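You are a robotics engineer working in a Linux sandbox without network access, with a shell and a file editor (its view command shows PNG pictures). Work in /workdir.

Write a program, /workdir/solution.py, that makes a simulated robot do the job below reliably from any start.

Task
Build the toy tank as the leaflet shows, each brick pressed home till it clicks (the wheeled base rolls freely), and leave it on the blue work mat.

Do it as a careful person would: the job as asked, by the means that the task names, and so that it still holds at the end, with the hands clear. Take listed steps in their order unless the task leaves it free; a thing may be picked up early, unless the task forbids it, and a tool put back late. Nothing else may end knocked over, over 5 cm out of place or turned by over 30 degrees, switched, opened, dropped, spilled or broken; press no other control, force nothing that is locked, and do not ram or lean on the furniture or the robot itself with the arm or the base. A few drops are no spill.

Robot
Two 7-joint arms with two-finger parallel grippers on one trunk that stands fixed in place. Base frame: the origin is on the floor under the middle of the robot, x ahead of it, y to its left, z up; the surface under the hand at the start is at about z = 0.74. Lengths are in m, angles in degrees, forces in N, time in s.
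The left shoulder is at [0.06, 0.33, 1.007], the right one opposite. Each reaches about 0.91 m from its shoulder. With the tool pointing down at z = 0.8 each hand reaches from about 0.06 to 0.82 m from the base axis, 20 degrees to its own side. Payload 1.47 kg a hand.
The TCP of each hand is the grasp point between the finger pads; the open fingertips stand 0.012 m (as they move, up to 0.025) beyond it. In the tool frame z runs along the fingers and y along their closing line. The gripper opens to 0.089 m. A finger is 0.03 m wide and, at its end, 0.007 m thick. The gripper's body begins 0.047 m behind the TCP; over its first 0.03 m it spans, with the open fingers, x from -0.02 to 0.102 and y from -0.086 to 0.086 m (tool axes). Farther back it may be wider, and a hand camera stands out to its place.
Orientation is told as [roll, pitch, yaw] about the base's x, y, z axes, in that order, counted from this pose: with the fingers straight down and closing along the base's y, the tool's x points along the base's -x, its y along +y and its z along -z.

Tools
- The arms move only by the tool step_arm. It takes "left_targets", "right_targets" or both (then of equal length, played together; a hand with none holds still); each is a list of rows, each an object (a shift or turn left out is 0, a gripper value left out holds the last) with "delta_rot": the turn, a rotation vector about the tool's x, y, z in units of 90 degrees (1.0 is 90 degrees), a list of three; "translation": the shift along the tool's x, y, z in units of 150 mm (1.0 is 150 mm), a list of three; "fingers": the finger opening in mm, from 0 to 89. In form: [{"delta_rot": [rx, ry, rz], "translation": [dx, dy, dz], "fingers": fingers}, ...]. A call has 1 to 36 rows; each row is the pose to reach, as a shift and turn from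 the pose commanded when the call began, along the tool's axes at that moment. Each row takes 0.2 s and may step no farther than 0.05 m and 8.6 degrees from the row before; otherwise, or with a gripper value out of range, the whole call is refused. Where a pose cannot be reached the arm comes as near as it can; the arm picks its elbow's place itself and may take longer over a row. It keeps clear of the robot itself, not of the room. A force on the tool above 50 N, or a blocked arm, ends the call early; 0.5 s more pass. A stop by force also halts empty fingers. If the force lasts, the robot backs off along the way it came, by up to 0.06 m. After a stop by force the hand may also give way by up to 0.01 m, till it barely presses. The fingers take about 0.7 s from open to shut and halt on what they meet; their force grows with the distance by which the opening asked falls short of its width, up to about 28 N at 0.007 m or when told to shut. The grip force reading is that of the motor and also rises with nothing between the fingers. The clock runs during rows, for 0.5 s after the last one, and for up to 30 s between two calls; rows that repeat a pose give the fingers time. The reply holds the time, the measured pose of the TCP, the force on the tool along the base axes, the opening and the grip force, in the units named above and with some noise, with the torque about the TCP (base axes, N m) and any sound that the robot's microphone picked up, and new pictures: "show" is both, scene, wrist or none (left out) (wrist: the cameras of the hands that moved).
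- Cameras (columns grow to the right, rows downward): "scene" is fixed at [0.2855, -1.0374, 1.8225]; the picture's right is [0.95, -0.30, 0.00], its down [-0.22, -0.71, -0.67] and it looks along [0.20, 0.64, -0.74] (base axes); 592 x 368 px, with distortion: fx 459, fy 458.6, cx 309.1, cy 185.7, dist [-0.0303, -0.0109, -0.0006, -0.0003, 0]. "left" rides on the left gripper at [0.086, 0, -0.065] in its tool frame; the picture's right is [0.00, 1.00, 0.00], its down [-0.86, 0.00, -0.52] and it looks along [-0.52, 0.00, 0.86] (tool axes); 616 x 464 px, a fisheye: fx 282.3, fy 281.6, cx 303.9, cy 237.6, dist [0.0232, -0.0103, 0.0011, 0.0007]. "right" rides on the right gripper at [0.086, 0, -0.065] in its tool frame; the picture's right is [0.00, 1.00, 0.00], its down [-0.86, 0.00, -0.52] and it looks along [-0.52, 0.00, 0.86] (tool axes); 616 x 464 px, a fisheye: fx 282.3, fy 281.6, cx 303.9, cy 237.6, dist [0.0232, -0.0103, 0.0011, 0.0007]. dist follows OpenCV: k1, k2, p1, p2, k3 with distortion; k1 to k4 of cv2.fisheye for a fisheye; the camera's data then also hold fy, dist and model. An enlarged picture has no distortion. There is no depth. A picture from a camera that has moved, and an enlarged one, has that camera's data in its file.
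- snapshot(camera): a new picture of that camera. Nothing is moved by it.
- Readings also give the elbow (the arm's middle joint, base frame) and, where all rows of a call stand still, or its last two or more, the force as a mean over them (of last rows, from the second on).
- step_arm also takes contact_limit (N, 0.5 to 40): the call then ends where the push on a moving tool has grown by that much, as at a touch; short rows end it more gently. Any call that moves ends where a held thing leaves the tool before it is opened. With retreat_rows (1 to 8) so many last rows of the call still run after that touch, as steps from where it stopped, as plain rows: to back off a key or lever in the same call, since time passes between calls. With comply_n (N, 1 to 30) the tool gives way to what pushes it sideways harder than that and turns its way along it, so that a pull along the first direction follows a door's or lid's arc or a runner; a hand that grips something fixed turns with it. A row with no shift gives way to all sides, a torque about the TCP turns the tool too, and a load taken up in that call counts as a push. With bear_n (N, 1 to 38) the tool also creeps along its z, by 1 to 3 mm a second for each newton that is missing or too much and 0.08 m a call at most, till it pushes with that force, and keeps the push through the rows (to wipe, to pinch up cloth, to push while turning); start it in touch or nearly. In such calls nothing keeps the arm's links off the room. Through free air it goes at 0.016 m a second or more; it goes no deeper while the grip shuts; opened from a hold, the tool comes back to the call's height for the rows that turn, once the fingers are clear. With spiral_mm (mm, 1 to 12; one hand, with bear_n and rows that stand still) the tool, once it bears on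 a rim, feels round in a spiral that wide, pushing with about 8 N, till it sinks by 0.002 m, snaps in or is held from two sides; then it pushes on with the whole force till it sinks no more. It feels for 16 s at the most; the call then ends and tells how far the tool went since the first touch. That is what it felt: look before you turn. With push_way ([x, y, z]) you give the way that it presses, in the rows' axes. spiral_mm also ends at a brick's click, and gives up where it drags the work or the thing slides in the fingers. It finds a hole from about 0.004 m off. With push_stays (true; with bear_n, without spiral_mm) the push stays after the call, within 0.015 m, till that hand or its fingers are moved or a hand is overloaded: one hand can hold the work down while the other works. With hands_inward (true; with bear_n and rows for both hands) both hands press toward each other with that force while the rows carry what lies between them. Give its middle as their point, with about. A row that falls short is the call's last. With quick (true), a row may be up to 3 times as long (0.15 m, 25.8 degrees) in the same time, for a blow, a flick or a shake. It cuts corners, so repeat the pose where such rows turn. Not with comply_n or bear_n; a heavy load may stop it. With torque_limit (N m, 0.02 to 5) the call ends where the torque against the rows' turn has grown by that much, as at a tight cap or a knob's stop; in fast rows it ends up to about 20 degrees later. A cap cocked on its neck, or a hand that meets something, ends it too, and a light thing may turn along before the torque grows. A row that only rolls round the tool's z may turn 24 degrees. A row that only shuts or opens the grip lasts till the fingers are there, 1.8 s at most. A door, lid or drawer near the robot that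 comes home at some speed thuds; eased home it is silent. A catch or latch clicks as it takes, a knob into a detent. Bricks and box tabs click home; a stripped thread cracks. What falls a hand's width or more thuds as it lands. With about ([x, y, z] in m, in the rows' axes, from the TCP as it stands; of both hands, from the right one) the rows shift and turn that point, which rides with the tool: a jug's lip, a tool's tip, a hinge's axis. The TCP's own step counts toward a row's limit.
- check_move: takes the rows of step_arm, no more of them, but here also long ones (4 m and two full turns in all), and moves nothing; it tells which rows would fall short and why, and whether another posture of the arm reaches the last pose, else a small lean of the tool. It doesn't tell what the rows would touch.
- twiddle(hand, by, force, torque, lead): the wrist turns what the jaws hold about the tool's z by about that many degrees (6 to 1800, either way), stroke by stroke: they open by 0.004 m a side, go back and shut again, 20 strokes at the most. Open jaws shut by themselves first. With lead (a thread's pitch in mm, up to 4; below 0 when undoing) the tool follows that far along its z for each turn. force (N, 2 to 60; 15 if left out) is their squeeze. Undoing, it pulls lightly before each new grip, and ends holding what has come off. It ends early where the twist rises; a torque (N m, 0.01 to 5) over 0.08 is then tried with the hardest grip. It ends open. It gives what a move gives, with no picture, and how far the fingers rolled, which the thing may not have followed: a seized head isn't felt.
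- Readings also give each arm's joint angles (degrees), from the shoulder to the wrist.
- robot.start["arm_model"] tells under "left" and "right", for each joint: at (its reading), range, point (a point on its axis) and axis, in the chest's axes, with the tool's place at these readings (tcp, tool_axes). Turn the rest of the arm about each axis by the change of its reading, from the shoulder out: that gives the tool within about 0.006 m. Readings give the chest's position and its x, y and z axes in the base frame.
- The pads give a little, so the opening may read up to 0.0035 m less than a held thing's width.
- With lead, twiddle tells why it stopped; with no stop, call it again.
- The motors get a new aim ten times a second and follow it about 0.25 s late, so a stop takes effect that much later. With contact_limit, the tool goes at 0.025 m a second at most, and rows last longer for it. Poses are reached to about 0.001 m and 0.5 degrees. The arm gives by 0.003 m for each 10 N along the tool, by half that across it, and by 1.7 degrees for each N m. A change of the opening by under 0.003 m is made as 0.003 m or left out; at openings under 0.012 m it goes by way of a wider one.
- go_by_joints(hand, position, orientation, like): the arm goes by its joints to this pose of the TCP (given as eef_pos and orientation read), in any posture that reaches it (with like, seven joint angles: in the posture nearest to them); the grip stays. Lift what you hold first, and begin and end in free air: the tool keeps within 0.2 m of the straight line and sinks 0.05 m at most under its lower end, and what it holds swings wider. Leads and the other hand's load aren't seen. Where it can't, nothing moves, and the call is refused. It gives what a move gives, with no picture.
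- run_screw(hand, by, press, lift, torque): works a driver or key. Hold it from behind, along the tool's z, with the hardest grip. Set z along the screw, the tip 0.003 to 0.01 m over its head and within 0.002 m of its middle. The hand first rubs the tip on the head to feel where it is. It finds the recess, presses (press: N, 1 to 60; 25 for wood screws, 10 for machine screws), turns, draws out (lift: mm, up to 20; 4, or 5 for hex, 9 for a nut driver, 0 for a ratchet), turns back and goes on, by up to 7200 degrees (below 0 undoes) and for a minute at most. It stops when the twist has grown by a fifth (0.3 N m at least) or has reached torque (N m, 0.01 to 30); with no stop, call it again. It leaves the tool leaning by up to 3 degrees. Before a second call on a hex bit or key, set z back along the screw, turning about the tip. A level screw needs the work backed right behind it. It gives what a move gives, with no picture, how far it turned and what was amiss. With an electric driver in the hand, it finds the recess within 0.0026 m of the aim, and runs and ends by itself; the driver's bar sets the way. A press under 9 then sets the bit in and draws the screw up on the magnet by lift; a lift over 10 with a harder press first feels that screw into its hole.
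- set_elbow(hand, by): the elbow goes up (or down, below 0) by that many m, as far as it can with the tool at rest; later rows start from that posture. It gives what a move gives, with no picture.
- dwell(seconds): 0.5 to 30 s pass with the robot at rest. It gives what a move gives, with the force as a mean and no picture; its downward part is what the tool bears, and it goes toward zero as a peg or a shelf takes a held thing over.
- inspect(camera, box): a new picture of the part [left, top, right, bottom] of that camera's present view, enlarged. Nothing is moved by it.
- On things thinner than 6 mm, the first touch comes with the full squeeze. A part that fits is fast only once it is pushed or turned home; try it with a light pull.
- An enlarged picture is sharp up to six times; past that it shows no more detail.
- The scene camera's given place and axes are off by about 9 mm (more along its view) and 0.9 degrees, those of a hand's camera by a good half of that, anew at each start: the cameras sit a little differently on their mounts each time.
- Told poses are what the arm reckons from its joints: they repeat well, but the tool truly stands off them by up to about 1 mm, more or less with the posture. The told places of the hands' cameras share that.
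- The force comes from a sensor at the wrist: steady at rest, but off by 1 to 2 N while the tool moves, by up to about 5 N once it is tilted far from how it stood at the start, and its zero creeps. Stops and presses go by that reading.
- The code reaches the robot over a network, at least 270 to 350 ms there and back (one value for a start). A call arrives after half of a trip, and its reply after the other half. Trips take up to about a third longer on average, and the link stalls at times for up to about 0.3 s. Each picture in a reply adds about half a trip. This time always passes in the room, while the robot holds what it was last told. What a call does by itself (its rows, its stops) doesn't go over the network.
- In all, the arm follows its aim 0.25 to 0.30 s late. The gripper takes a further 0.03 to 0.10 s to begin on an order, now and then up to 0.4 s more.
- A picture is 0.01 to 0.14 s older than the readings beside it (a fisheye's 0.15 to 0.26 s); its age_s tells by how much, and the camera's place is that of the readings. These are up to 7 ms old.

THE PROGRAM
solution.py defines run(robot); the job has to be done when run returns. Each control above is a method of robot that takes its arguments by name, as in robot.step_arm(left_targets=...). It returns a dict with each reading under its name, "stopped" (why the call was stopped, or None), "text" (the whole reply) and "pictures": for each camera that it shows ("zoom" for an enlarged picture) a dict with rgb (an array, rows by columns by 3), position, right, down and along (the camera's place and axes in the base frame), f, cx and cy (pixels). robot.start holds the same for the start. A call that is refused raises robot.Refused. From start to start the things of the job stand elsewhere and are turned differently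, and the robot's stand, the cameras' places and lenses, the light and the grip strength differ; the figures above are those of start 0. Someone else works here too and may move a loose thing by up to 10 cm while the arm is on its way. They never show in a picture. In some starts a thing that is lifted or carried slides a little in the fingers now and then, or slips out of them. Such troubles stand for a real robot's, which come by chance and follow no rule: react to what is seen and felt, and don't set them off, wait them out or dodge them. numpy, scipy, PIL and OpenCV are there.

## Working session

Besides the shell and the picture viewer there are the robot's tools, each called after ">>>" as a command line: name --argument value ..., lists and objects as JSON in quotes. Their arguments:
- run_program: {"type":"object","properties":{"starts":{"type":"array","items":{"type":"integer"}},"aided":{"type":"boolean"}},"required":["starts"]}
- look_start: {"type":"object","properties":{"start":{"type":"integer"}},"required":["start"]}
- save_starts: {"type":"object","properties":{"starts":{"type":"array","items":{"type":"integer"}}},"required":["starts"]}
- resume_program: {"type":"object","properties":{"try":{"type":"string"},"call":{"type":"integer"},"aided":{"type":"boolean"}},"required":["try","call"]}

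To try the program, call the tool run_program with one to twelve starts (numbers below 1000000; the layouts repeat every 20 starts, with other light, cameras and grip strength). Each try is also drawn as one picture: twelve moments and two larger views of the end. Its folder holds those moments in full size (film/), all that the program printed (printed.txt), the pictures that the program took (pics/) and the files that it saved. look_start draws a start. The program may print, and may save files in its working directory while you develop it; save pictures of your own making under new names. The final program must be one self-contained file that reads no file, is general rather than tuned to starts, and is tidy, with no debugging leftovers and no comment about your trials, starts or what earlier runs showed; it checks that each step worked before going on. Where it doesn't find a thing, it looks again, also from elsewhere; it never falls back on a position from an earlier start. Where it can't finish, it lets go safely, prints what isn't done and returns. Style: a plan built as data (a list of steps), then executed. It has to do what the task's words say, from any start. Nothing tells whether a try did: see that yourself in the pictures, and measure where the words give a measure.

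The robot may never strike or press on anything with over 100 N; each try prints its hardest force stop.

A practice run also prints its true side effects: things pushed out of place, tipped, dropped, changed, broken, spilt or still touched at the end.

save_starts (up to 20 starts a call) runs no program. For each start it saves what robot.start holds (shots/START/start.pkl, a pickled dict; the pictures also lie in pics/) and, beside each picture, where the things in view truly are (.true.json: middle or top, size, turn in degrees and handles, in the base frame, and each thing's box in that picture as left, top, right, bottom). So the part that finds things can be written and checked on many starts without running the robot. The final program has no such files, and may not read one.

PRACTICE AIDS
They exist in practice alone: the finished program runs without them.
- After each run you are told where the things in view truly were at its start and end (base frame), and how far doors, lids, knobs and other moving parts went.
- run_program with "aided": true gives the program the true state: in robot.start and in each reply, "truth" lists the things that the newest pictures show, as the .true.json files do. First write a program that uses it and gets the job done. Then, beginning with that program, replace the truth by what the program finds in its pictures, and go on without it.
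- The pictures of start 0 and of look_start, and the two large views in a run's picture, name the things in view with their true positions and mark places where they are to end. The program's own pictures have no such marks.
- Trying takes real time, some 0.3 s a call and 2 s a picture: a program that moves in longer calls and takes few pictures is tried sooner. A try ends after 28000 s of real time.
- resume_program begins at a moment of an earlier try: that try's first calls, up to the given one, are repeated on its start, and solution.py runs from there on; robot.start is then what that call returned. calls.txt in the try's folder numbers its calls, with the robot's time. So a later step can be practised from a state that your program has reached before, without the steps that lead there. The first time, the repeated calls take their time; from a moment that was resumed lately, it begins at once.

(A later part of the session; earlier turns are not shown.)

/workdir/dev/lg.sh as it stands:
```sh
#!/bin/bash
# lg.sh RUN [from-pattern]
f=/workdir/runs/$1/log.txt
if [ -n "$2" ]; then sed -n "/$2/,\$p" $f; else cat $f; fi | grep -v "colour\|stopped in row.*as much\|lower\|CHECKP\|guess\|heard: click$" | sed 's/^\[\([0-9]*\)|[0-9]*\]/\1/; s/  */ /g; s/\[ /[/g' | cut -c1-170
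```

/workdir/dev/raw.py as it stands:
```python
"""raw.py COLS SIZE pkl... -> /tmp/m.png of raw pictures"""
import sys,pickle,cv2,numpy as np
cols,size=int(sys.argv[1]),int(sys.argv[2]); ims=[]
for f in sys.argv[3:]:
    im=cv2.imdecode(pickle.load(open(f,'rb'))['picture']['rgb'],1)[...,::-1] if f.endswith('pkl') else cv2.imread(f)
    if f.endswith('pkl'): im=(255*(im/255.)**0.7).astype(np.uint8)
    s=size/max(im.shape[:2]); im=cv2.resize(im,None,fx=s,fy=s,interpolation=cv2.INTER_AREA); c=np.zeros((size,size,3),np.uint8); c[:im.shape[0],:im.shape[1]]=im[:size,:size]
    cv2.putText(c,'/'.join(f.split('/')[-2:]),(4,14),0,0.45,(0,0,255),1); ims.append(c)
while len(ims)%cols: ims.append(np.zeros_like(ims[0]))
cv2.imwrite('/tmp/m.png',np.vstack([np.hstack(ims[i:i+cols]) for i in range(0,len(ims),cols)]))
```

>>> resume_program --try "029_start11" --call 354

```text
start 11: the program ran to its end; ended at 1158 s after 248 calls; force stops 0; side effects: none; picture: runs/030_start11/film.png
truly, at the start (base frame, m): blue work mat top [0.5, -0.2, 0.742], turned -90.0 degrees; dark grey wheeled base middle [0.564, -0.53, 0.758], turned -167.0 degrees; black two-by-six building plate middle [0.545, 0.016, 0.745], turned 56.0 degrees; black two-by-six building plate middle [0.368, -0.116, 0.747], turned 6.0 degrees; black two-by-six building plate middle [0.534, -0.409, 0.745], turned 137.0 degrees; green two-by-six brick middle [0.6, 0.202, 0.752], turned 79.0 degrees; green two-by-six brick middle [0.509, 0.191, 0.752], turned -149.0 degrees; yellow round brick middle [0.449, -0.052, 0.752], turned -163.0 degrees; yellow round brick middle [0.306, -0.648, 0.752], turned 117.0 degrees; green two-by-four sloped brick middle [0.449, 0.072, 0.752], turned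 108.0 degrees; beige two-by-four building plate middle [0.37, -0.588, 0.745], turned 42.0 degrees; grey round brick middle [0.33, -0.275, 0.752], turned 164.0 degrees; light green two-by-four sloped brick middle [0.526, -0.672, 0.752], turned 45.0 degrees; light green two-by-four brick middle [0.454, 0.32, 0.752], turned 143.0 degrees; brown round brick middle [0.443, -0.675, 0.752], turned -173.0 degrees; dark grey one-by-eight brick middle [0.321, -0.446, 0.752], turned 68.0 degrees
truly, at the end (base frame, m): blue work mat top [0.5, -0.2, 0.742], turned -90.0 degrees; dark grey wheeled base middle [0.464, -0.189, 0.76], turned -71.0 degrees; black two-by-six building plate middle [0.48, -0.234, 0.779], turned 19.0 degrees; black two-by-six building plate middle [0.464, -0.189, 0.779], turned 19.0 degrees; black two-by-six building plate middle [0.449, -0.143, 0.779], turned -161.0 degrees; green two-by-six brick middle [0.49, -0.164, 0.792], turned 109.0 degrees; green two-by-six brick middle [0.429, -0.184, 0.792], turned -71.0 degrees; yellow round brick middle [0.52, -0.229, 0.792], turned 157.0 degrees; yellow round brick middle [0.444, -0.255, 0.792], turned 180.0 degrees; green two-by-four sloped brick middle [0.48, -0.234, 0.792], turned -71.0 degrees; beige two-by-four building plate middle [0.449, -0.143, 0.805], turned 19.0 degrees; grey round brick middle [0.47, -0.229, 0.811], turned -148.0 degrees; light green two-by-four sloped brick middle [0.47, -0.204, 0.811], turned -71.0 degrees; light green two-by-four brick middle [0.459, -0.174, 0.811], turned -161.0 degrees; brown round brick middle [0.449, -0.143, 0.818], turned 19.0 degrees; dark grey one-by-eight brick middle [0.467, -0.222, 0.831], turned -71.0 degrees
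TROUBLE the black round brick is not where it was
```

```bash
cd /workdir && dev/lg.sh 030_start11 | grep -v "table touch\|gripped\|close look\|lined\|eased" | head -260
```

```text
653 STEP 7 yellow round brick
655 load [-3.73 -0.06 -0.01] [0. 0.05 0. ] 0.49
655 load [0.24 0.14 -3.35] [-0. -0.32 -0. ] 0.77
655 tank [0.28 -0.02 -0.14 -0. -0. 0.01] 0.88
665 bear 4.00 [0.48 -0.2 2.47 -0.32 -0.1 -0.05] [-0.5 -0.89 3.7 ] 0
669 bear 4.00 [0.45 0.33 0.17 -0.32 -0.1 -0.05] [-0.38 0.13 3.7 ] 1
674 tank [-3.02 0.52 -0.16 -0. -0. -0.04] 0.85
674 check [-0. 0. -0.06 -0.07 -0.11 -0. ] 0.88
674 STEP 8 grey round brick
674 fetch grey round brick [331.07 -275.22] 180 31.60 7.73
691 load [0.54 0.01 -0.01] [-0. 0.12 0. ] 0.71
691 load [2.8 0.17 -2.31] [-0.01 0.78 0. ] 0.79
691 tank [0.19 -0.34 -0.18 -0. -0. 0.1 ] 0.88
701 bear 4.00 [0.09 0.8 1.46 -0.12 0.01 -0.21] [-0.47 -1.11 4.7 ] 0
706 bear 4.00 [0.03 0.3 1.36 -0.12 0.01 -0.21] [-0.28 -0.85 5.5 ] 0
708 bear 5.60 [-0.06 0.33 1.36 -0.12 0.01 -0.21] [-0.44 -0.7 5.4 ] 0
710 bear 8.00 [-0.09 0.55 1.36 -0.12 0.01 -0.21] [-0.12 -2.91 10. ] 0
713 load [-3.16 -0.1 -0.01] [0. 0.19 -0. ] 0.61
713 load [-0.59 -0.01 -2.39] [0. 0.42 -0. ] 0.82
713 tank [-0.57 0. -0.19 -0. -0. 0.1 ] 0.87
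723 bear 4.00 [0.05 0.69 1.75 0.31 0.51 -0.32] [-0.25 -0.76 6.2 ] 0
727 bear 4.00 [-0.43 -0.47 1.86 0.21 0.51 -0.32] [-0.06 -0.19 3.4 ] 0
729 bear 5.60 [-0.49 -0.34 1.86 0.21 0.51 -0.32] [0.03 -0.85 5.1 ] 0
731 bear 8.00 [-0.34 0.26 1.96 0.21 0.41 -0.32] [0.19 -1.64 7.4 ] 0
734 load [-3. -0.19 -0.01] [0.01 0.12 -0. ] 0.66
734 load [0.77 0.05 -3.26] [-0. 0.39 0. ] 0.89
734 tank [0.22 0.12 -0.2 -0. -0. 0.09] 0.87
744 bear 4.00 [0.02 0.14 1.16 -0.3 0.11 0.1 ] [0.13 -0.89 5. ] 0
749 bear 4.00 [0.23 -1.04 1.36 -0.2 0.11 -0. ] [0.35 -0.54 3.9 ] 0
751 bear 5.60 [-0.18 -0.37 1.16 -0.2 0.11 -0. ] [0.22 -1.23 5.9 ] 0
752 bear 8.00 [-0.21 -0.09 1.15 -0.1 0.11 -0. ] [0.09 -1.3 7.7 ] 0
756 load [-3.62 -0.11 -0.01] [0. 0.07 -0. ] 0.66
756 load [-0.24 0.07 -2.25] [-0. -2.02 0. ] 0.74
756 tank [0.66 -0.2 -0.25 -0. -0. 0.06] 0.87
766 bear 4.00 [0.07 1. 2.72 0.17 0.11 -0.06] [0.26 1.71 3.4 ] 0
770 bear 4.00 [-0.09 0.9 0.32 0.27 0.11 0.04] [0.26 2.66 3.3 ] 0
772 bear 5.60 [-0.85 0.84 0.32 0.27 0.11 -0.06] [0.45 1.96 4.6 ] 0
774 bear 8.00 [-0.03 1.09 0.12 0.27 0.11 -0.06] [0.25 0.76 7.1 ] 0
775 load [-0.1 -0.05 -0.01] [-0. 0.16 0. ] 0.56
775 load [1.39 0.09 -1.98] [-0. 2.61 -0. ] 0.75
775 tank [-0.06 0.23 -0.37 -0. -0. -0.14] 0.87
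775 seen [0.13 -0.6 -1.82 2.68 0.11 0.08]
780 tank [-1.79 -0.25 -0.21 -0. -0. -0.04] 0.86
780 check [-0. 0. -0.46 -0.01 -0.08 -0. ] 0.85
787 push 4 [0.07 -0.3 -0.12 0.1 -0.1 0. ] [0.25 -0.82 3.6 ] 1
790 tank [0.89 0.1 -0.35 0. -0. 0.09] 0.85
790 check [0. 0. -0.48 -0.14 -0.06 -0. ] 0.82
790 STEP 9 beige 2x4 plate
790 fetch beige 2x4 plate [370.4 -589.15] 180 47.60 7.46
808 load [0.32 0.01 0.02] [0.02 -0.04 -0.12] 0.85
808 load [0.07 -0. 0.27] [0.01 0.11 -0.13] 0.85
808 tank [-0.1 -0.12 0.01 -0. -0. -0.02] 0.92
817 bear 4.00 [0.07 0.87 3.78 -0.14 -0.02 -0.07] [0.28 0.22 3.9 ] 0
822 bear 4.00 [-0.15 0.47 3.69 -0.24 -0.02 -0.07] [0.47 -1.42 4.7 ] 0
824 bear 11.90 [-1.27 0.73 3.69 -0.24 0.08 0.03] [0.38 -3.61 12.3 ] 0
826 bear 17.00 [-1.01 0.04 -0.42 0.06 0.08 -0.07] [0.38 -3.61 16.1 ] 1
831 tank [-0.34 0.34 0.06 -0. -0. 0.02] 0.91
831 check [0. 0. 0.04 -0.24 -0.07 0. ] 0.83
831 STEP 10 light green slope
831 fetch light green slope [527.68 -673.17] 180 79.60 7.26
852 load [-0.05 0.05 -0.05] [0.02 -0.26 -0.09] 0.77
852 load [0.09 0.03 -0.25] [0.01 -0.03 -0.05] 0.77
852 tank [-0.59 0.33 -0.15 -0. 0. -0.17] 0.87
862 bear 4.00 [-0.04 0.11 3.17 -0.12 -0.34 0.2 ] [0.35 -1.17 3. ] 0
866 bear 4.00 [-0.04 0.11 3.17 -0.12 -0.34 0.2 ] [0.38 -1.71 5.5 ] 0
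868 bear 11.90 [0.06 0.08 1.17 -0.12 -0.34 0.2 ] [0.42 -2.24 10. ] 0
870 bear 17.00 [-0.99 0.22 0.24 -0.02 -0.04 0.2 ] [0.32 -2.21 15.3 ] 1
875 tank [-0.27 0.04 0.06 -0. 0. 0.16] 0.88
875 check [0. 0. 0.37 -0.26 0.45 0. ] 0.91
875 STEP 11 light green 2x4 brick
875 shift left light green 2x4 brick [453.85 321.65] x 0 0
902 fetch light green 2x4 brick [462.99 66.04] 0 79.60 7.95
924 load [-0.18 0.02 -0.12] [-0. 0.72 -0.01] 0.79
924 load [0.93 0.08 -1.01] [-0. 0.35 0.02] 0.83
924 tank [0.75 0.02 -0.14 -0. -0. 0.05] 0.85
933 bear 4.00 [0.37 0.32 3.35 0.2 0.22 0.17] [0.44 -1.83 5. ] 0
938 bear 4.00 [0.15 0.29 3.05 0.2 0.23 0.27] [0.57 -1.77 5.7 ] 0
940 bear 11.90 [0.07 0.15 0.05 0.1 0.32 0.17] [0.41 -3.83 11.2 ] 1
945 tank [0.97 1.71 -0.07 0. -0. 0.28] 0.87
945 check [-0. -0. 0.12 0.07 -0.75 0. ] 0.85
945 STEP 12 brown round brick
945 fetch brown round brick [443.71 -676.46] 0 47.60 7.58
970 load [0.51 0.01 -0.02] [0. 0.22 0.21] 0.75
970 load [2.54 0.18 -1.48] [0.01 -0.58 0.22] 0.75
970 tank [-0.3 0.13 -0.12 0. -0. 0.07] 0.82
981 bear 4.00 [0.38 0.36 3. -0.1 -0.08 -0.07] [0.27 -1.99 5.2 ] 0
985 bear 4.00 [0.32 0.46 2.89 0.1 0.02 -0.17] [0.02 -1.8 5.9 ] 0
987 bear 11.90 [-0.34 0.42 0.89 0.2 0.02 -0.17] [0.24 -2.09 9.7 ] 0
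989 bear 17.00 [-0.74 0.65 -0.31 0.21 0.12 -0.17] [0.18 -1.01 15.2 ] 1
994 tank [-0.4 0.13 -0.05 0. -0. -0.51] 0.83
994 check [0. 0. -0.24 0.07 0.26 0. ] 0.78
994 STEP 13 dark grey 1x8 brick
994 fetch dark grey 1x8 brick [321.71 -447.39] 0 31.60 6.06
1021 load [-0.04 -0.34 -0.01] [0.01 0.34 -0.41] 0.58
1021 load [-1.18 -0.13 -1.44] [-0.01 2.62 -0.04] 0.86
1021 tank [0.26 -0.07 -0.03 -0. -0. -0.01] 0.89
1031 bear 4.00 [-0.6 0.26 3.54 -0.01 0.22 0.31] [0.35 -1.49 4.1 ] 0
1036 bear 4.00 [-0.31 0.22 3.54 0.09 0.22 0.31] [0.22 0.03 3.5 ] 0
1038 bear 11.90 [-0.72 0.2 0.54 -0.01 0.22 0.31] [-0.09 -2.5 9.5 ] 1
1042 tank [0.17 0.43 0.03 -0. -0. 0.22] 0.88
1042 check [0. 0. 0.17 -0.37 0. 0. ] 0.85
1042 STEP 14 black round brick
1042 fetch black round brick [297.75 35.68] 180 31.60 7.48
1046 TROUBLE the black round brick is not where it was
1056 found 29 None
1056 found 30 ('black round brick', array([298.31, 35.75, 740.34]), np.float64(0.0))
1056 STEP 14 black round brick
1056 fetch black round brick [298.31 35.75] 180 31.60 7.48
1066 TROUBLE the black round brick is not where it was
1076 found 33 None
1076 found 34 ('black round brick', array([297.71, 35.75, 740.32]), np.float64(0.0))
1076 STEP 14 black round brick
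1076 fetch black round brick [297.71 35.75] 180 31.60 7.48
1085 TROUBLE the black round brick is not where it was
1097 found 37 None
1097 found 38 ('black round brick', array([297.86, 35.64, 740.35]), np.float64(0.0))
1097 STEP 14 black round brick
1097 fetch black round brick [297.86 35.64] 180 31.60 7.48
1106 TROUBLE the black round brick is not where it was
1116 found 41 None
1116 found 42 ('black round brick', array([297.63, 35.54, 740.32]), np.float64(0.0))
1116 STEP 14 black round brick
1116 fetch black round brick [297.63 35.54] 180 31.60 7.48
1126 TROUBLE the black round brick is not where it was
1136 found 45 None
1136 found 46 ('black round brick', array([297.82, 35.45, 740.35]), np.float64(0.0))
1136 STEP 14 black round brick
1136 fetch black round brick [297.82 35.45] 180 31.60 7.48
1146 TROUBLE the black round brick is not where it was
1156 found 49 None
1156 found 50 ('black round brick', array([297.81, 36.08, 740.35]), np.float64(0.0))
1156 GAVE UP the black round brick is not where it was
```

```bash
cd /workdir && grep -A1 "close look black round" runs/030_start11/log.txt | head -5; grep "gripped" runs/030_start11/log.txt | cut -c1-70; ls runs/030_start11/o*.jpg | head -3; python dev/raw.py 3 520 $(ls runs/030_start11/v*pick.jpg | tail -1) runs/030_start11/p049.pkl $(ls runs/030_start11/o*.jpg | tail -1) $(ls runs/030_start11/v*check.jpg | tail -3)
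```

```text
[1046|485]   close look black round brick [-0.05 -1.54 -0.12  0.01  0.02  3.  ] 0.51
[1046|485]       colour [0.384, 0.338, 0.0]
--
[1066|502]   close look black round brick [-0.48 -2.16 -0.13  0.02  0.03 -3.  ] 0.60
[1066|502]       colour [0.381, 0.338, 0.0]
[687|81]   gripped 15.50 15.60 28.30 [ 0.2  -0.26 -0.07 -0.1   0.1   0
[802|212]   gripped 31.50 31.60 27.70 [-0.24  0.23  0.06 -0.2   0.2  -
[845|253]   gripped 63.60 63.60 27.50 [ 0.49  0.27 -0.51 -0.1  -0.2   
[891|312]   gripped 31.50 31.60 27.60 [-0.65 -0.15 -0.23 -0.2   0.1  -
[919|335]   gripped 63.60 63.60 27.40 [-0.18  0.37 -0.41  0.    0.    
[962|384]   gripped 31.50 31.60 28.30 [ 0.34  0.95 -0.28  0.1   0.3   
[1012|436]   gripped 15.50 15.60 28.50 [-0.15 -0.49  0.04 -0.4   0.2  
runs/030_start11/o030.jpg
runs/030_start11/o034.jpg
runs/030_start11/o038.jpg
```

View /tmp/m.png

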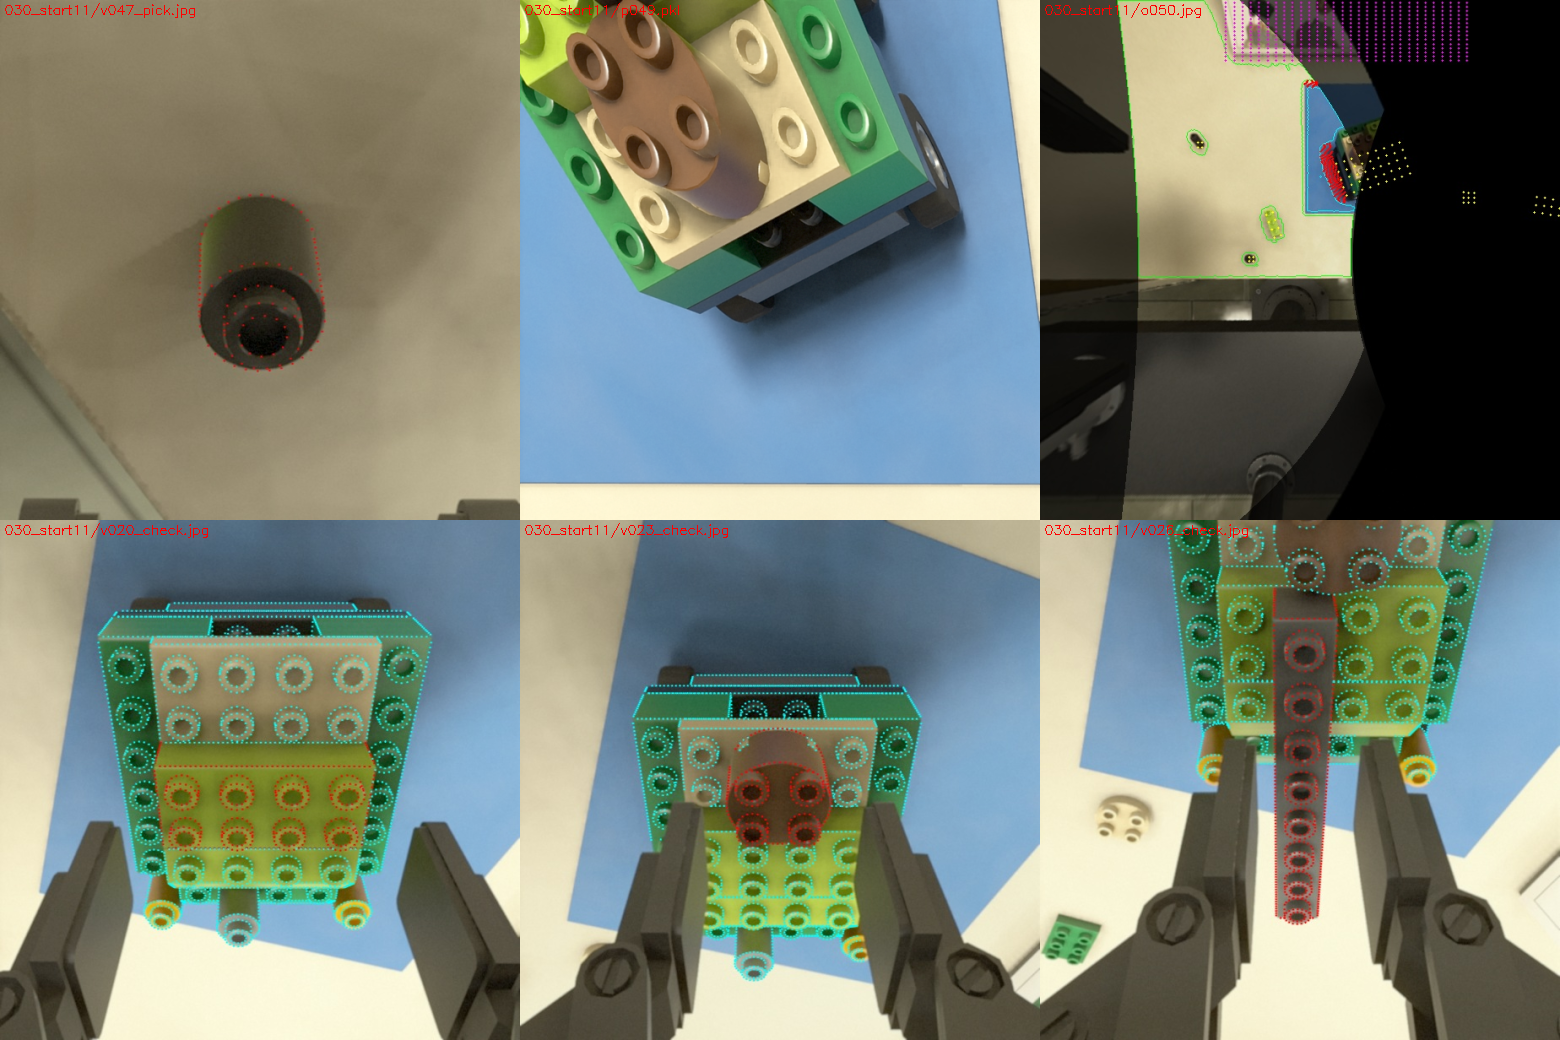

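```bash
cd /workdir && wc -l src/*.py dev/*.py && cat src/00*.py src/10_geometry.py src/20_plan.py
```

```text
   257 src/10_geometry.py
   100 src/20_plan.py
   255 src/30_vision.py
    74 src/35_identify.py
   293 src/40_arm.py
   132 src/50_table.py
   146 src/60_setup.py
   208 src/70_handling.py
   244 src/80_build.py
    52 dev/arm.py
    35 dev/base.py
    14 dev/build.py
    21 dev/cmp.py
    27 dev/colours.py
    55 dev/debug.py
     4 dev/ed.py
   195 dev/geo.py
    12 dev/mont.py
    13 dev/off.py
    32 dev/plan_sim.py
    10 dev/raw.py
    37 dev/t_bear.py
    12 dev/t_first.py
    25 dev/t_go.py
    14 dev/t_spiral.py
    15 dev/t_survey.py
    16 dev/t_vern.py
  2298 total
"""Build the toy tank of the leaflet on the blue mat.

The hand cameras find the parts by fitting brick models to enlarged pictures. The left arm brings
far parts to the right arm, which works through PLAN: it lines each part up by sight, feels it onto
its studs and presses until it clicks. Lengths are in mm, angles in degrees, forces in N.
"""
from copy import copy
from dataclasses import dataclass
from itertools import product

import cv2
import numpy as np
from numpy.linalg import inv, norm
from scipy.optimize import least_squares
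from scipy.spatial import ConvexHull, cKDTree
from scipy.spatial.transform import Rotation

# ------------------------------------------------------------------------------------------ poses


def frame(xyz=(0, 0, 0), yaw=0.0, pitch=0.0, roll=0.0):
    pose = np.eye(4)
    pose[:3, :3] = Rotation.from_euler('xyz', [roll, pitch, yaw], degrees=True).as_matrix()
    pose[:3, 3] = xyz
    return pose


def nudge(six):
    """The pose given by a shift and a rotation vector."""
    pose = np.eye(4)
    pose[:3, :3] = Rotation.from_rotvec(np.array(six[3:], float), degrees=True).as_matrix()
    pose[:3, 3] = six[:3]
    return pose


def about(pose, six):
    """The pose shifted along, and turned round its own origin about, the outer frame's axes."""
    pivot = frame(pose[:3, 3])
    return pivot @ nudge(six) @ inv(pivot) @ pose


def params(pose):
    return np.r_[pose[:3, 3], Rotation.from_matrix(pose[:3, :3]).as_rotvec(degrees=True)]


def apply(pose, points):
    return np.asarray(points, float) @ pose[:3, :3].T + pose[:3, 3]


def shifted(pose, shift):
    pose = pose.copy()
    pose[:len(shift), 3] += shift
    return pose


def raised(pose, height):
    return shifted(pose, (0, 0, height))


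def yaw_of(pose):
    return np.degrees(np.arctan2(pose[1, 0] - pose[0, 1], pose[0, 0] + pose[1, 1]))


def tilt_of(pose):
    return np.degrees(np.arccos(np.clip(pose[2, 2], -1, 1)))


def levelled(pose):
    return frame(pose[:3, 3], yaw_of(pose))


def wrap(angle, period=360):
    return (angle + period / 2) % period - period / 2


def grid(xs, ys):
    """All points (x, y, 0), by rows of equal x."""
    return np.stack(np.meshgrid(xs, ys, [0.0], indexing='ij'), -1)[:, :, 0]


# ----------------------------------------------------------------------------------------- shapes

PITCH, LEVEL, PLAY = 16.0, 6.4, 0.2
STUD_HEIGHT, STUD_RADIUS, STUD_BORE = 4.25, 4.7, 2.9
DECK_HEIGHT, MAT_THICKNESS = 32.0, 2.0
CLEAR_EDGE, SHADED_EDGE = 1.0, 0.3


class Shape:
    """A solid made of prisms and cylinders, with points along its edges for fitting to pictures."""

    def __init__(self):
        self.hulls = []
        self.pieces = []
        self.corners = np.zeros((0, 3))
        self.cylinders = np.zeros((0, 5))
        self.points = np.zeros((0, 3))
        self.tangents = np.zeros((0, 3))
        self.weights = np.zeros(0)

    def _edge(self, points, tangents, weight):
        self.points = np.vstack([self.points, points])
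        self.tangents = np.vstack([self.tangents, tangents])
        self.weights = np.r_[self.weights, np.broadcast_to(weight, len(points))]

    def _line(self, a, b):
        a, b = np.array(a, float), np.array(b, float)
        length = norm(b - a)
        count = max(1, int(length / 1.5))
        along = (1 + (np.arange(count) + 0.5) / count * (length - 2)) / length
        self._edge(a + along[:, None] * (b - a), np.tile((b - a) / length, (count, 1)),
                   SHADED_EDGE if a[2] == b[2] == 0 else CLEAR_EDGE)

    def _circle(self, x, y, z, radius, weight):
        turn = np.linspace(0, 2 * np.pi, int(radius * 2.1) * 2, endpoint=False)
        cos, sin = np.cos(turn), np.sin(turn)
        points = np.c_[x + radius * cos, y + radius * sin, z + 0 * turn]
        self._edge(points, np.c_[-sin, cos, 0 * turn], weight)
        return points

    def prism(self, outline, y0, y1, edges=True):
        corners = np.array([(x, y, z) for x, z in outline for y in (y0, y1)], float)
        self.pieces.append(corners)
        self.corners = np.vstack([self.corners, corners])
        self.hulls.append(np.unique(ConvexHull(corners).equations.round(6), axis=0))
        if edges:
            for (x, z), (x_next, z_next) in zip(outline, outline[1:] + outline[:1]):
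                self._line((x, y0, z), (x, y1, z))
                self._line((x, y0, z), (x_next, y0, z_next))
                self._line((x, y1, z), (x_next, y1, z_next))
        return self

    def box(self, x0, x1, y0, y1, z0, z1, edges=True):
        return self.prism([(x0, z0), (x1, z0), (x1, z1), (x0, z1)], y0, y1, edges)

    def cylinder(self, x, y, z, radius, height):
        self.cylinders = np.vstack([self.cylinders, [x, y, z, radius, height]])
        self.pieces.append(np.vstack([self._circle(x, y, z, radius, SHADED_EDGE),
                                      self._circle(x, y, z + height, radius, CLEAR_EDGE)]))
        return self

    def studs(self, columns, rows, z, x0=0.0):
        for x, y, _ in grid(range(columns), range(rows)).reshape(-1, 3):
            x, y = x0 + (x - (columns - 1) / 2) * PITCH, (y - (rows - 1) / 2) * PITCH
            self.cylinder(x, y, z, STUD_RADIUS, STUD_HEIGHT)
            self._circle(x, y, z + STUD_HEIGHT, STUD_BORE, CLEAR_EDGE)
        return self

    def joined(self, other, pose):
        """This solid together with another, which stands upright at the given pose."""
        both = Shape()
        both.hulls = self.hulls + [hull @ inv(pose) for hull in other.hulls]
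        both.pieces = self.pieces + [apply(pose, piece) for piece in other.pieces]
        both.corners = np.vstack([self.corners, apply(pose, other.corners)])
        both.cylinders = np.vstack([self.cylinders, np.c_[apply(pose, other.cylinders[:, :3]),
                                                          other.cylinders[:, 3:]]])
        both._edge(self.points, self.tangents, self.weights)
        both._edge(apply(pose, other.points), other.tangents @ pose[:3, :3].T, other.weights)
        return both

    def outline(self):
        """Points that stand for the solid when clearances are worked out."""
        return np.vstack([self.points[::2], self.corners])

    def hides(self, points, eye):
        """Which of the points this solid hides from the eye."""
        rays = eye - points
        reach = norm(rays, axis=1)
        rays /= reach[:, None]
        hidden = np.zeros(len(points), bool)
        with np.errstate(all='ignore'):
            for hull in self.hulls:
                rate = rays @ hull[:, :3].T + 1e-9
                cross = -(points @ hull[:, :3].T + hull[:, 3] + 0.02) / rate
                enter = np.where(rate < 0, cross, 0).max(1, initial=0)
                leave = np.minimum(np.where(rate > 0, cross, np.inf).min(1), reach)
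                hidden |= leave - enter > 0.25
            left = np.flatnonzero(~hidden)
            if len(self.cylinders):
                x, y, z, radius, height = self.cylinders.T.astype(np.float32)
                (px, py, pz), (rx, ry, rz) = (v[left].T[..., None].astype(np.float32) for v in (points, rays))
                a = rx ** 2 + ry ** 2 + 1e-9
                b = (px - x) * rx + (py - y) * ry
                root = np.sqrt(b * b - a * ((px - x) ** 2 + (py - y) ** 2 - (radius - 0.02) ** 2))
                foot, top = (z + 0.02 - pz) / rz, (z + height - 0.02 - pz) / rz
                enter = np.maximum(np.maximum((-b - root) / a, np.minimum(foot, top)), 0)
                leave = np.minimum((root - b) / a, np.maximum(foot, top))
                hidden[left] = (leave - enter > 0.25).any(1)
        return hidden

    def seen_from(self, eye):
        """The edge points in sight, the cylinders' flanks among them, with tangents and weights."""
        points = [self.points]
        for x, y, z, radius, height in self.cylinders:
            away = np.hypot(eye[0] - x, eye[1] - y)
            if away > 2 * radius:
                turns = np.arctan2(eye[1] - y, eye[0] - x) + np.array([-1, 1]) * np.arccos(radius / away)
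                points.append([(x + radius * np.cos(turn), y + radius * np.sin(turn), z + up)
                               for turn in turns for up in np.arange(1.3, height - 1, 1.5)])
        points = np.vstack(points)
        flanks = len(points) - len(self.points)
        tangents = np.vstack([self.tangents, np.tile((0, 0, 1.0), (flanks, 1))])
        weights = np.r_[self.weights, np.full(flanks, CLEAR_EDGE)]
        seen = ~self.hides(points, eye)
        return points[seen], tangents[seen], weights[seen]


class MatCorner(Shape):
    """Two sides of the mat. Their upper edge shows from within, and their lower edge from without."""

    def seen_from(self, eye):
        tangents = np.repeat(np.eye(3)[:2], 100, axis=0)
        points = tangents * np.tile(np.linspace(8, 200, 100), 2)[:, None]
        points[:, 2] = MAT_THICKNESS * (tangents[:, 1::-1] @ eye[:2] > 0)
        return points, tangents, np.full(len(points), CLEAR_EDGE)


def half(studs):
    return studs * PITCH / 2 - PLAY


def brick(columns, rows, levels):
    a, b = half(columns), half(rows)
    return Shape().box(-a, a, -b, b, 0, levels * LEVEL).studs(columns, rows, levels * LEVEL)


def round_brick(columns, rows, levels):
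    return Shape().cylinder(0, 0, 0, half(columns), levels * LEVEL).studs(columns, rows, levels * LEVEL)


def sloped_brick(columns, rows, levels):
    a, b, top = half(columns), half(rows), levels * LEVEL
    return Shape().prism([(-a, 0), (a, 0), (a, 7.5), (0, top), (-a, top)], -b, b).studs(1, rows, top, -PITCH / 2)


def wheeled_base(columns, rows, levels):
    a, b, top = half(columns), half(rows), levels * LEVEL
    shape = Shape().box(-a, a, -b, b, top - 9.6, top).studs(columns, rows, top)
    for x in (-48, 0, 48):
        tyre = [(x + 14 * np.cos(turn), 14 + 14 * np.sin(turn)) for turn in np.arange(16) * np.pi / 8]
        shape.prism(tyre, -45, -33, edges=False).prism(tyre, 33, 45, edges=False)
    return shape


class Kind:
    """A kind of part. Its x runs along the tank, and its origin is the middle of its underside."""

    def __init__(self, name, colour, form, columns, rows, levels):
        self.name, self.colour, self.model = name, colour, (form, columns, rows, levels)
        self.shape = form(columns, rows, levels)
        self.half = np.array([half(columns), half(rows)])
        self.height = levels * LEVEL
        self.round = form is round_brick
        self.peg = columns == rows == 1
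        self.period = 360 if form is sloped_brick else 15 if self.peg else 90 if self.round else 180
        a, b = self.half * (0.7 if self.round else 1) - 1.5
        self.footprint = grid(np.linspace(-a, a, columns + 1), np.linspace(-b, b, rows + 1)).reshape(-1, 3)


# ------------------------------------------------------------------------------------------- plan

BASE = Kind('wheeled base', 'dark', wheeled_base, 8, 4, 5)
BLACK_PLATE = Kind('black 2x6 plate', 'dark', brick, 2, 6, 1)
GREEN_BRICK = Kind('green 2x6 brick', 'green', brick, 6, 2, 3)
GREEN_SLOPE = Kind('green slope', 'green', sloped_brick, 2, 4, 3)
YELLOW_PEG = Kind('yellow round brick', 'yellow', round_brick, 1, 1, 3)
GREY_PEG = Kind('grey round brick', 'grey', round_brick, 1, 1, 3)
BLACK_PEG = Kind('black round brick', 'black', round_brick, 1, 1, 3)
BEIGE_PLATE = Kind('beige 2x4 plate', 'beige', brick, 2, 4, 1)
LIME_SLOPE = Kind('light green slope', 'lime', sloped_brick, 2, 4, 3)
LIME_BRICK = Kind('light green 2x4 brick', 'lime', brick, 2, 4, 3)
BARREL = Kind('dark grey 1x8 brick', 'dark', brick, 8, 1, 3)
BROWN_DRUM = Kind('brown round brick', 'brown', round_brick, 2, 2, 3)
LIME_BAR = Kind('light green 1x3 brick', 'lime', brick, 3, 1, 3)
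GREEN_PLATE = Kind('green 2x3 plate', 'green', brick, 3, 2, 1)
BEIGE_DISC = Kind('beige round plate', 'beige', round_brick, 2, 2, 1)


@dataclass(frozen=True)
class Step:
    panel: int                  # the leaflet's picture
    kind: Kind
    at: tuple                   # the part's middle, in studs from the tank's rear right corner
    level: int                  # plate heights over the deck
    studs: int                  # how many studs it goes onto
    across: str                 # the tank's axis along which the fingers close
    offset: float = 0.0         # the fingers' middle from the part's, along the other axis
    tips: float = 5.5           # the fingertips' height over the part's underside
    side: tuple = (0, 0)        # the free side to come from, where the part goes against another
    rests: float = STUD_HEIGHT  # the height at which the part rests while it is not lined up

    @property
    def slot(self):
        """The part's pose in the tank's frame."""
        return frame(((self.at[0] - 4) * PITCH, (self.at[1] - 3) * PITCH, DECK_HEIGHT + self.level * LEVEL))

    @property
    def force(self):
        """A push that is enough to send the part home."""
        return 5.0 + 3.0 * self.studs


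PLAN = [
    Step(2, BLACK_PLATE, (4, 3), 0, 8, 'x', tips=2.5),
    Step(2, BLACK_PLATE, (1, 3), 0, 8, 'x', tips=2.5),
    Step(2, BLACK_PLATE, (7, 3), 0, 8, 'x', tips=2.5),
    Step(3, GREEN_BRICK, (3, 1), 1, 8, 'y', offset=-6),
    Step(3, GREEN_BRICK, (3, 5), 1, 8, 'y', offset=-6),
    Step(4, GREEN_SLOPE, (7, 3), 1, 8, 'y', offset=2.5, side=(1, 0)),
    Step(4, YELLOW_PEG, (7.5, 0.5), 1, 1, 'x', offset=-10, side=(0, -1)),
    Step(4, YELLOW_PEG, (7.5, 5.5), 1, 1, 'x', offset=10, side=(0, 1)),
    Step(5, GREY_PEG, (6.5, 2.5), 4, 1, 'x'),
    Step(5, BEIGE_PLATE, (1, 3), 4, 4, 'x', tips=1.0),
    Step(6, LIME_SLOPE, (5, 3), 4, 4, 'y', offset=-4, side=(-1, 0)),
    Step(6, LIME_BRICK, (3, 3), 4, 4, 'y', side=(-1, 0), rests=LEVEL),
    Step(7, BROWN_DRUM, (1, 3), 5, 4, 'y', offset=-3, side=(-1, 0)),
    Step(7, BARREL, (6, 2.5), 7, 4, 'y', offset=-28, side=(1, 0)),
    Step(8, BLACK_PEG, (2.5, 1.5), 7, 1, 'x', offset=-10, side=(0, -1)),
    Step(8, LIME_BAR, (3.5, 3.5), 7, 3, 'x', offset=10, tips=12.0, side=(0, 1)),
    Step(9, GREEN_PLATE, (3.5, 3), 10, 6, 'y', offset=7, tips=1.0),
    Step(9, BLACK_PEG, (2.5, 1.5), 10, 1, 'x', offset=-10, side=(0, -1)),
    Step(10, BEIGE_DISC, (4, 3), 11, 4, 'y', offset=3, tips=1.0),
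]


def tank_after(steps):
    """The tank as it stands after these steps."""
    tank = copy(BASE)
    tank.name, tank.colour, tank.model, tank.period = 'tank', None, None, 360
    for step in steps:
        tank.shape = tank.shape.joined(step.kind.shape, step.slot)
    return tank


class Trouble(Exception):
    """A step didn't work; it is tried again after a fresh look at the place, if one is given."""

    def __init__(self, what, place=None):
        super().__init__(what)
        self.place = place


@dataclass(eq=False)
class Thing:
    kind: Kind
    pose: np.ndarray

    @property
    def shape(self):
        return self.kind.shape

    @property
    def xy(self):
        return self.pose[:2, 3]

    def outline(self):
        return apply(self.pose, self.shape.outline())cat: 'src/00*.py': No such file or directory
```

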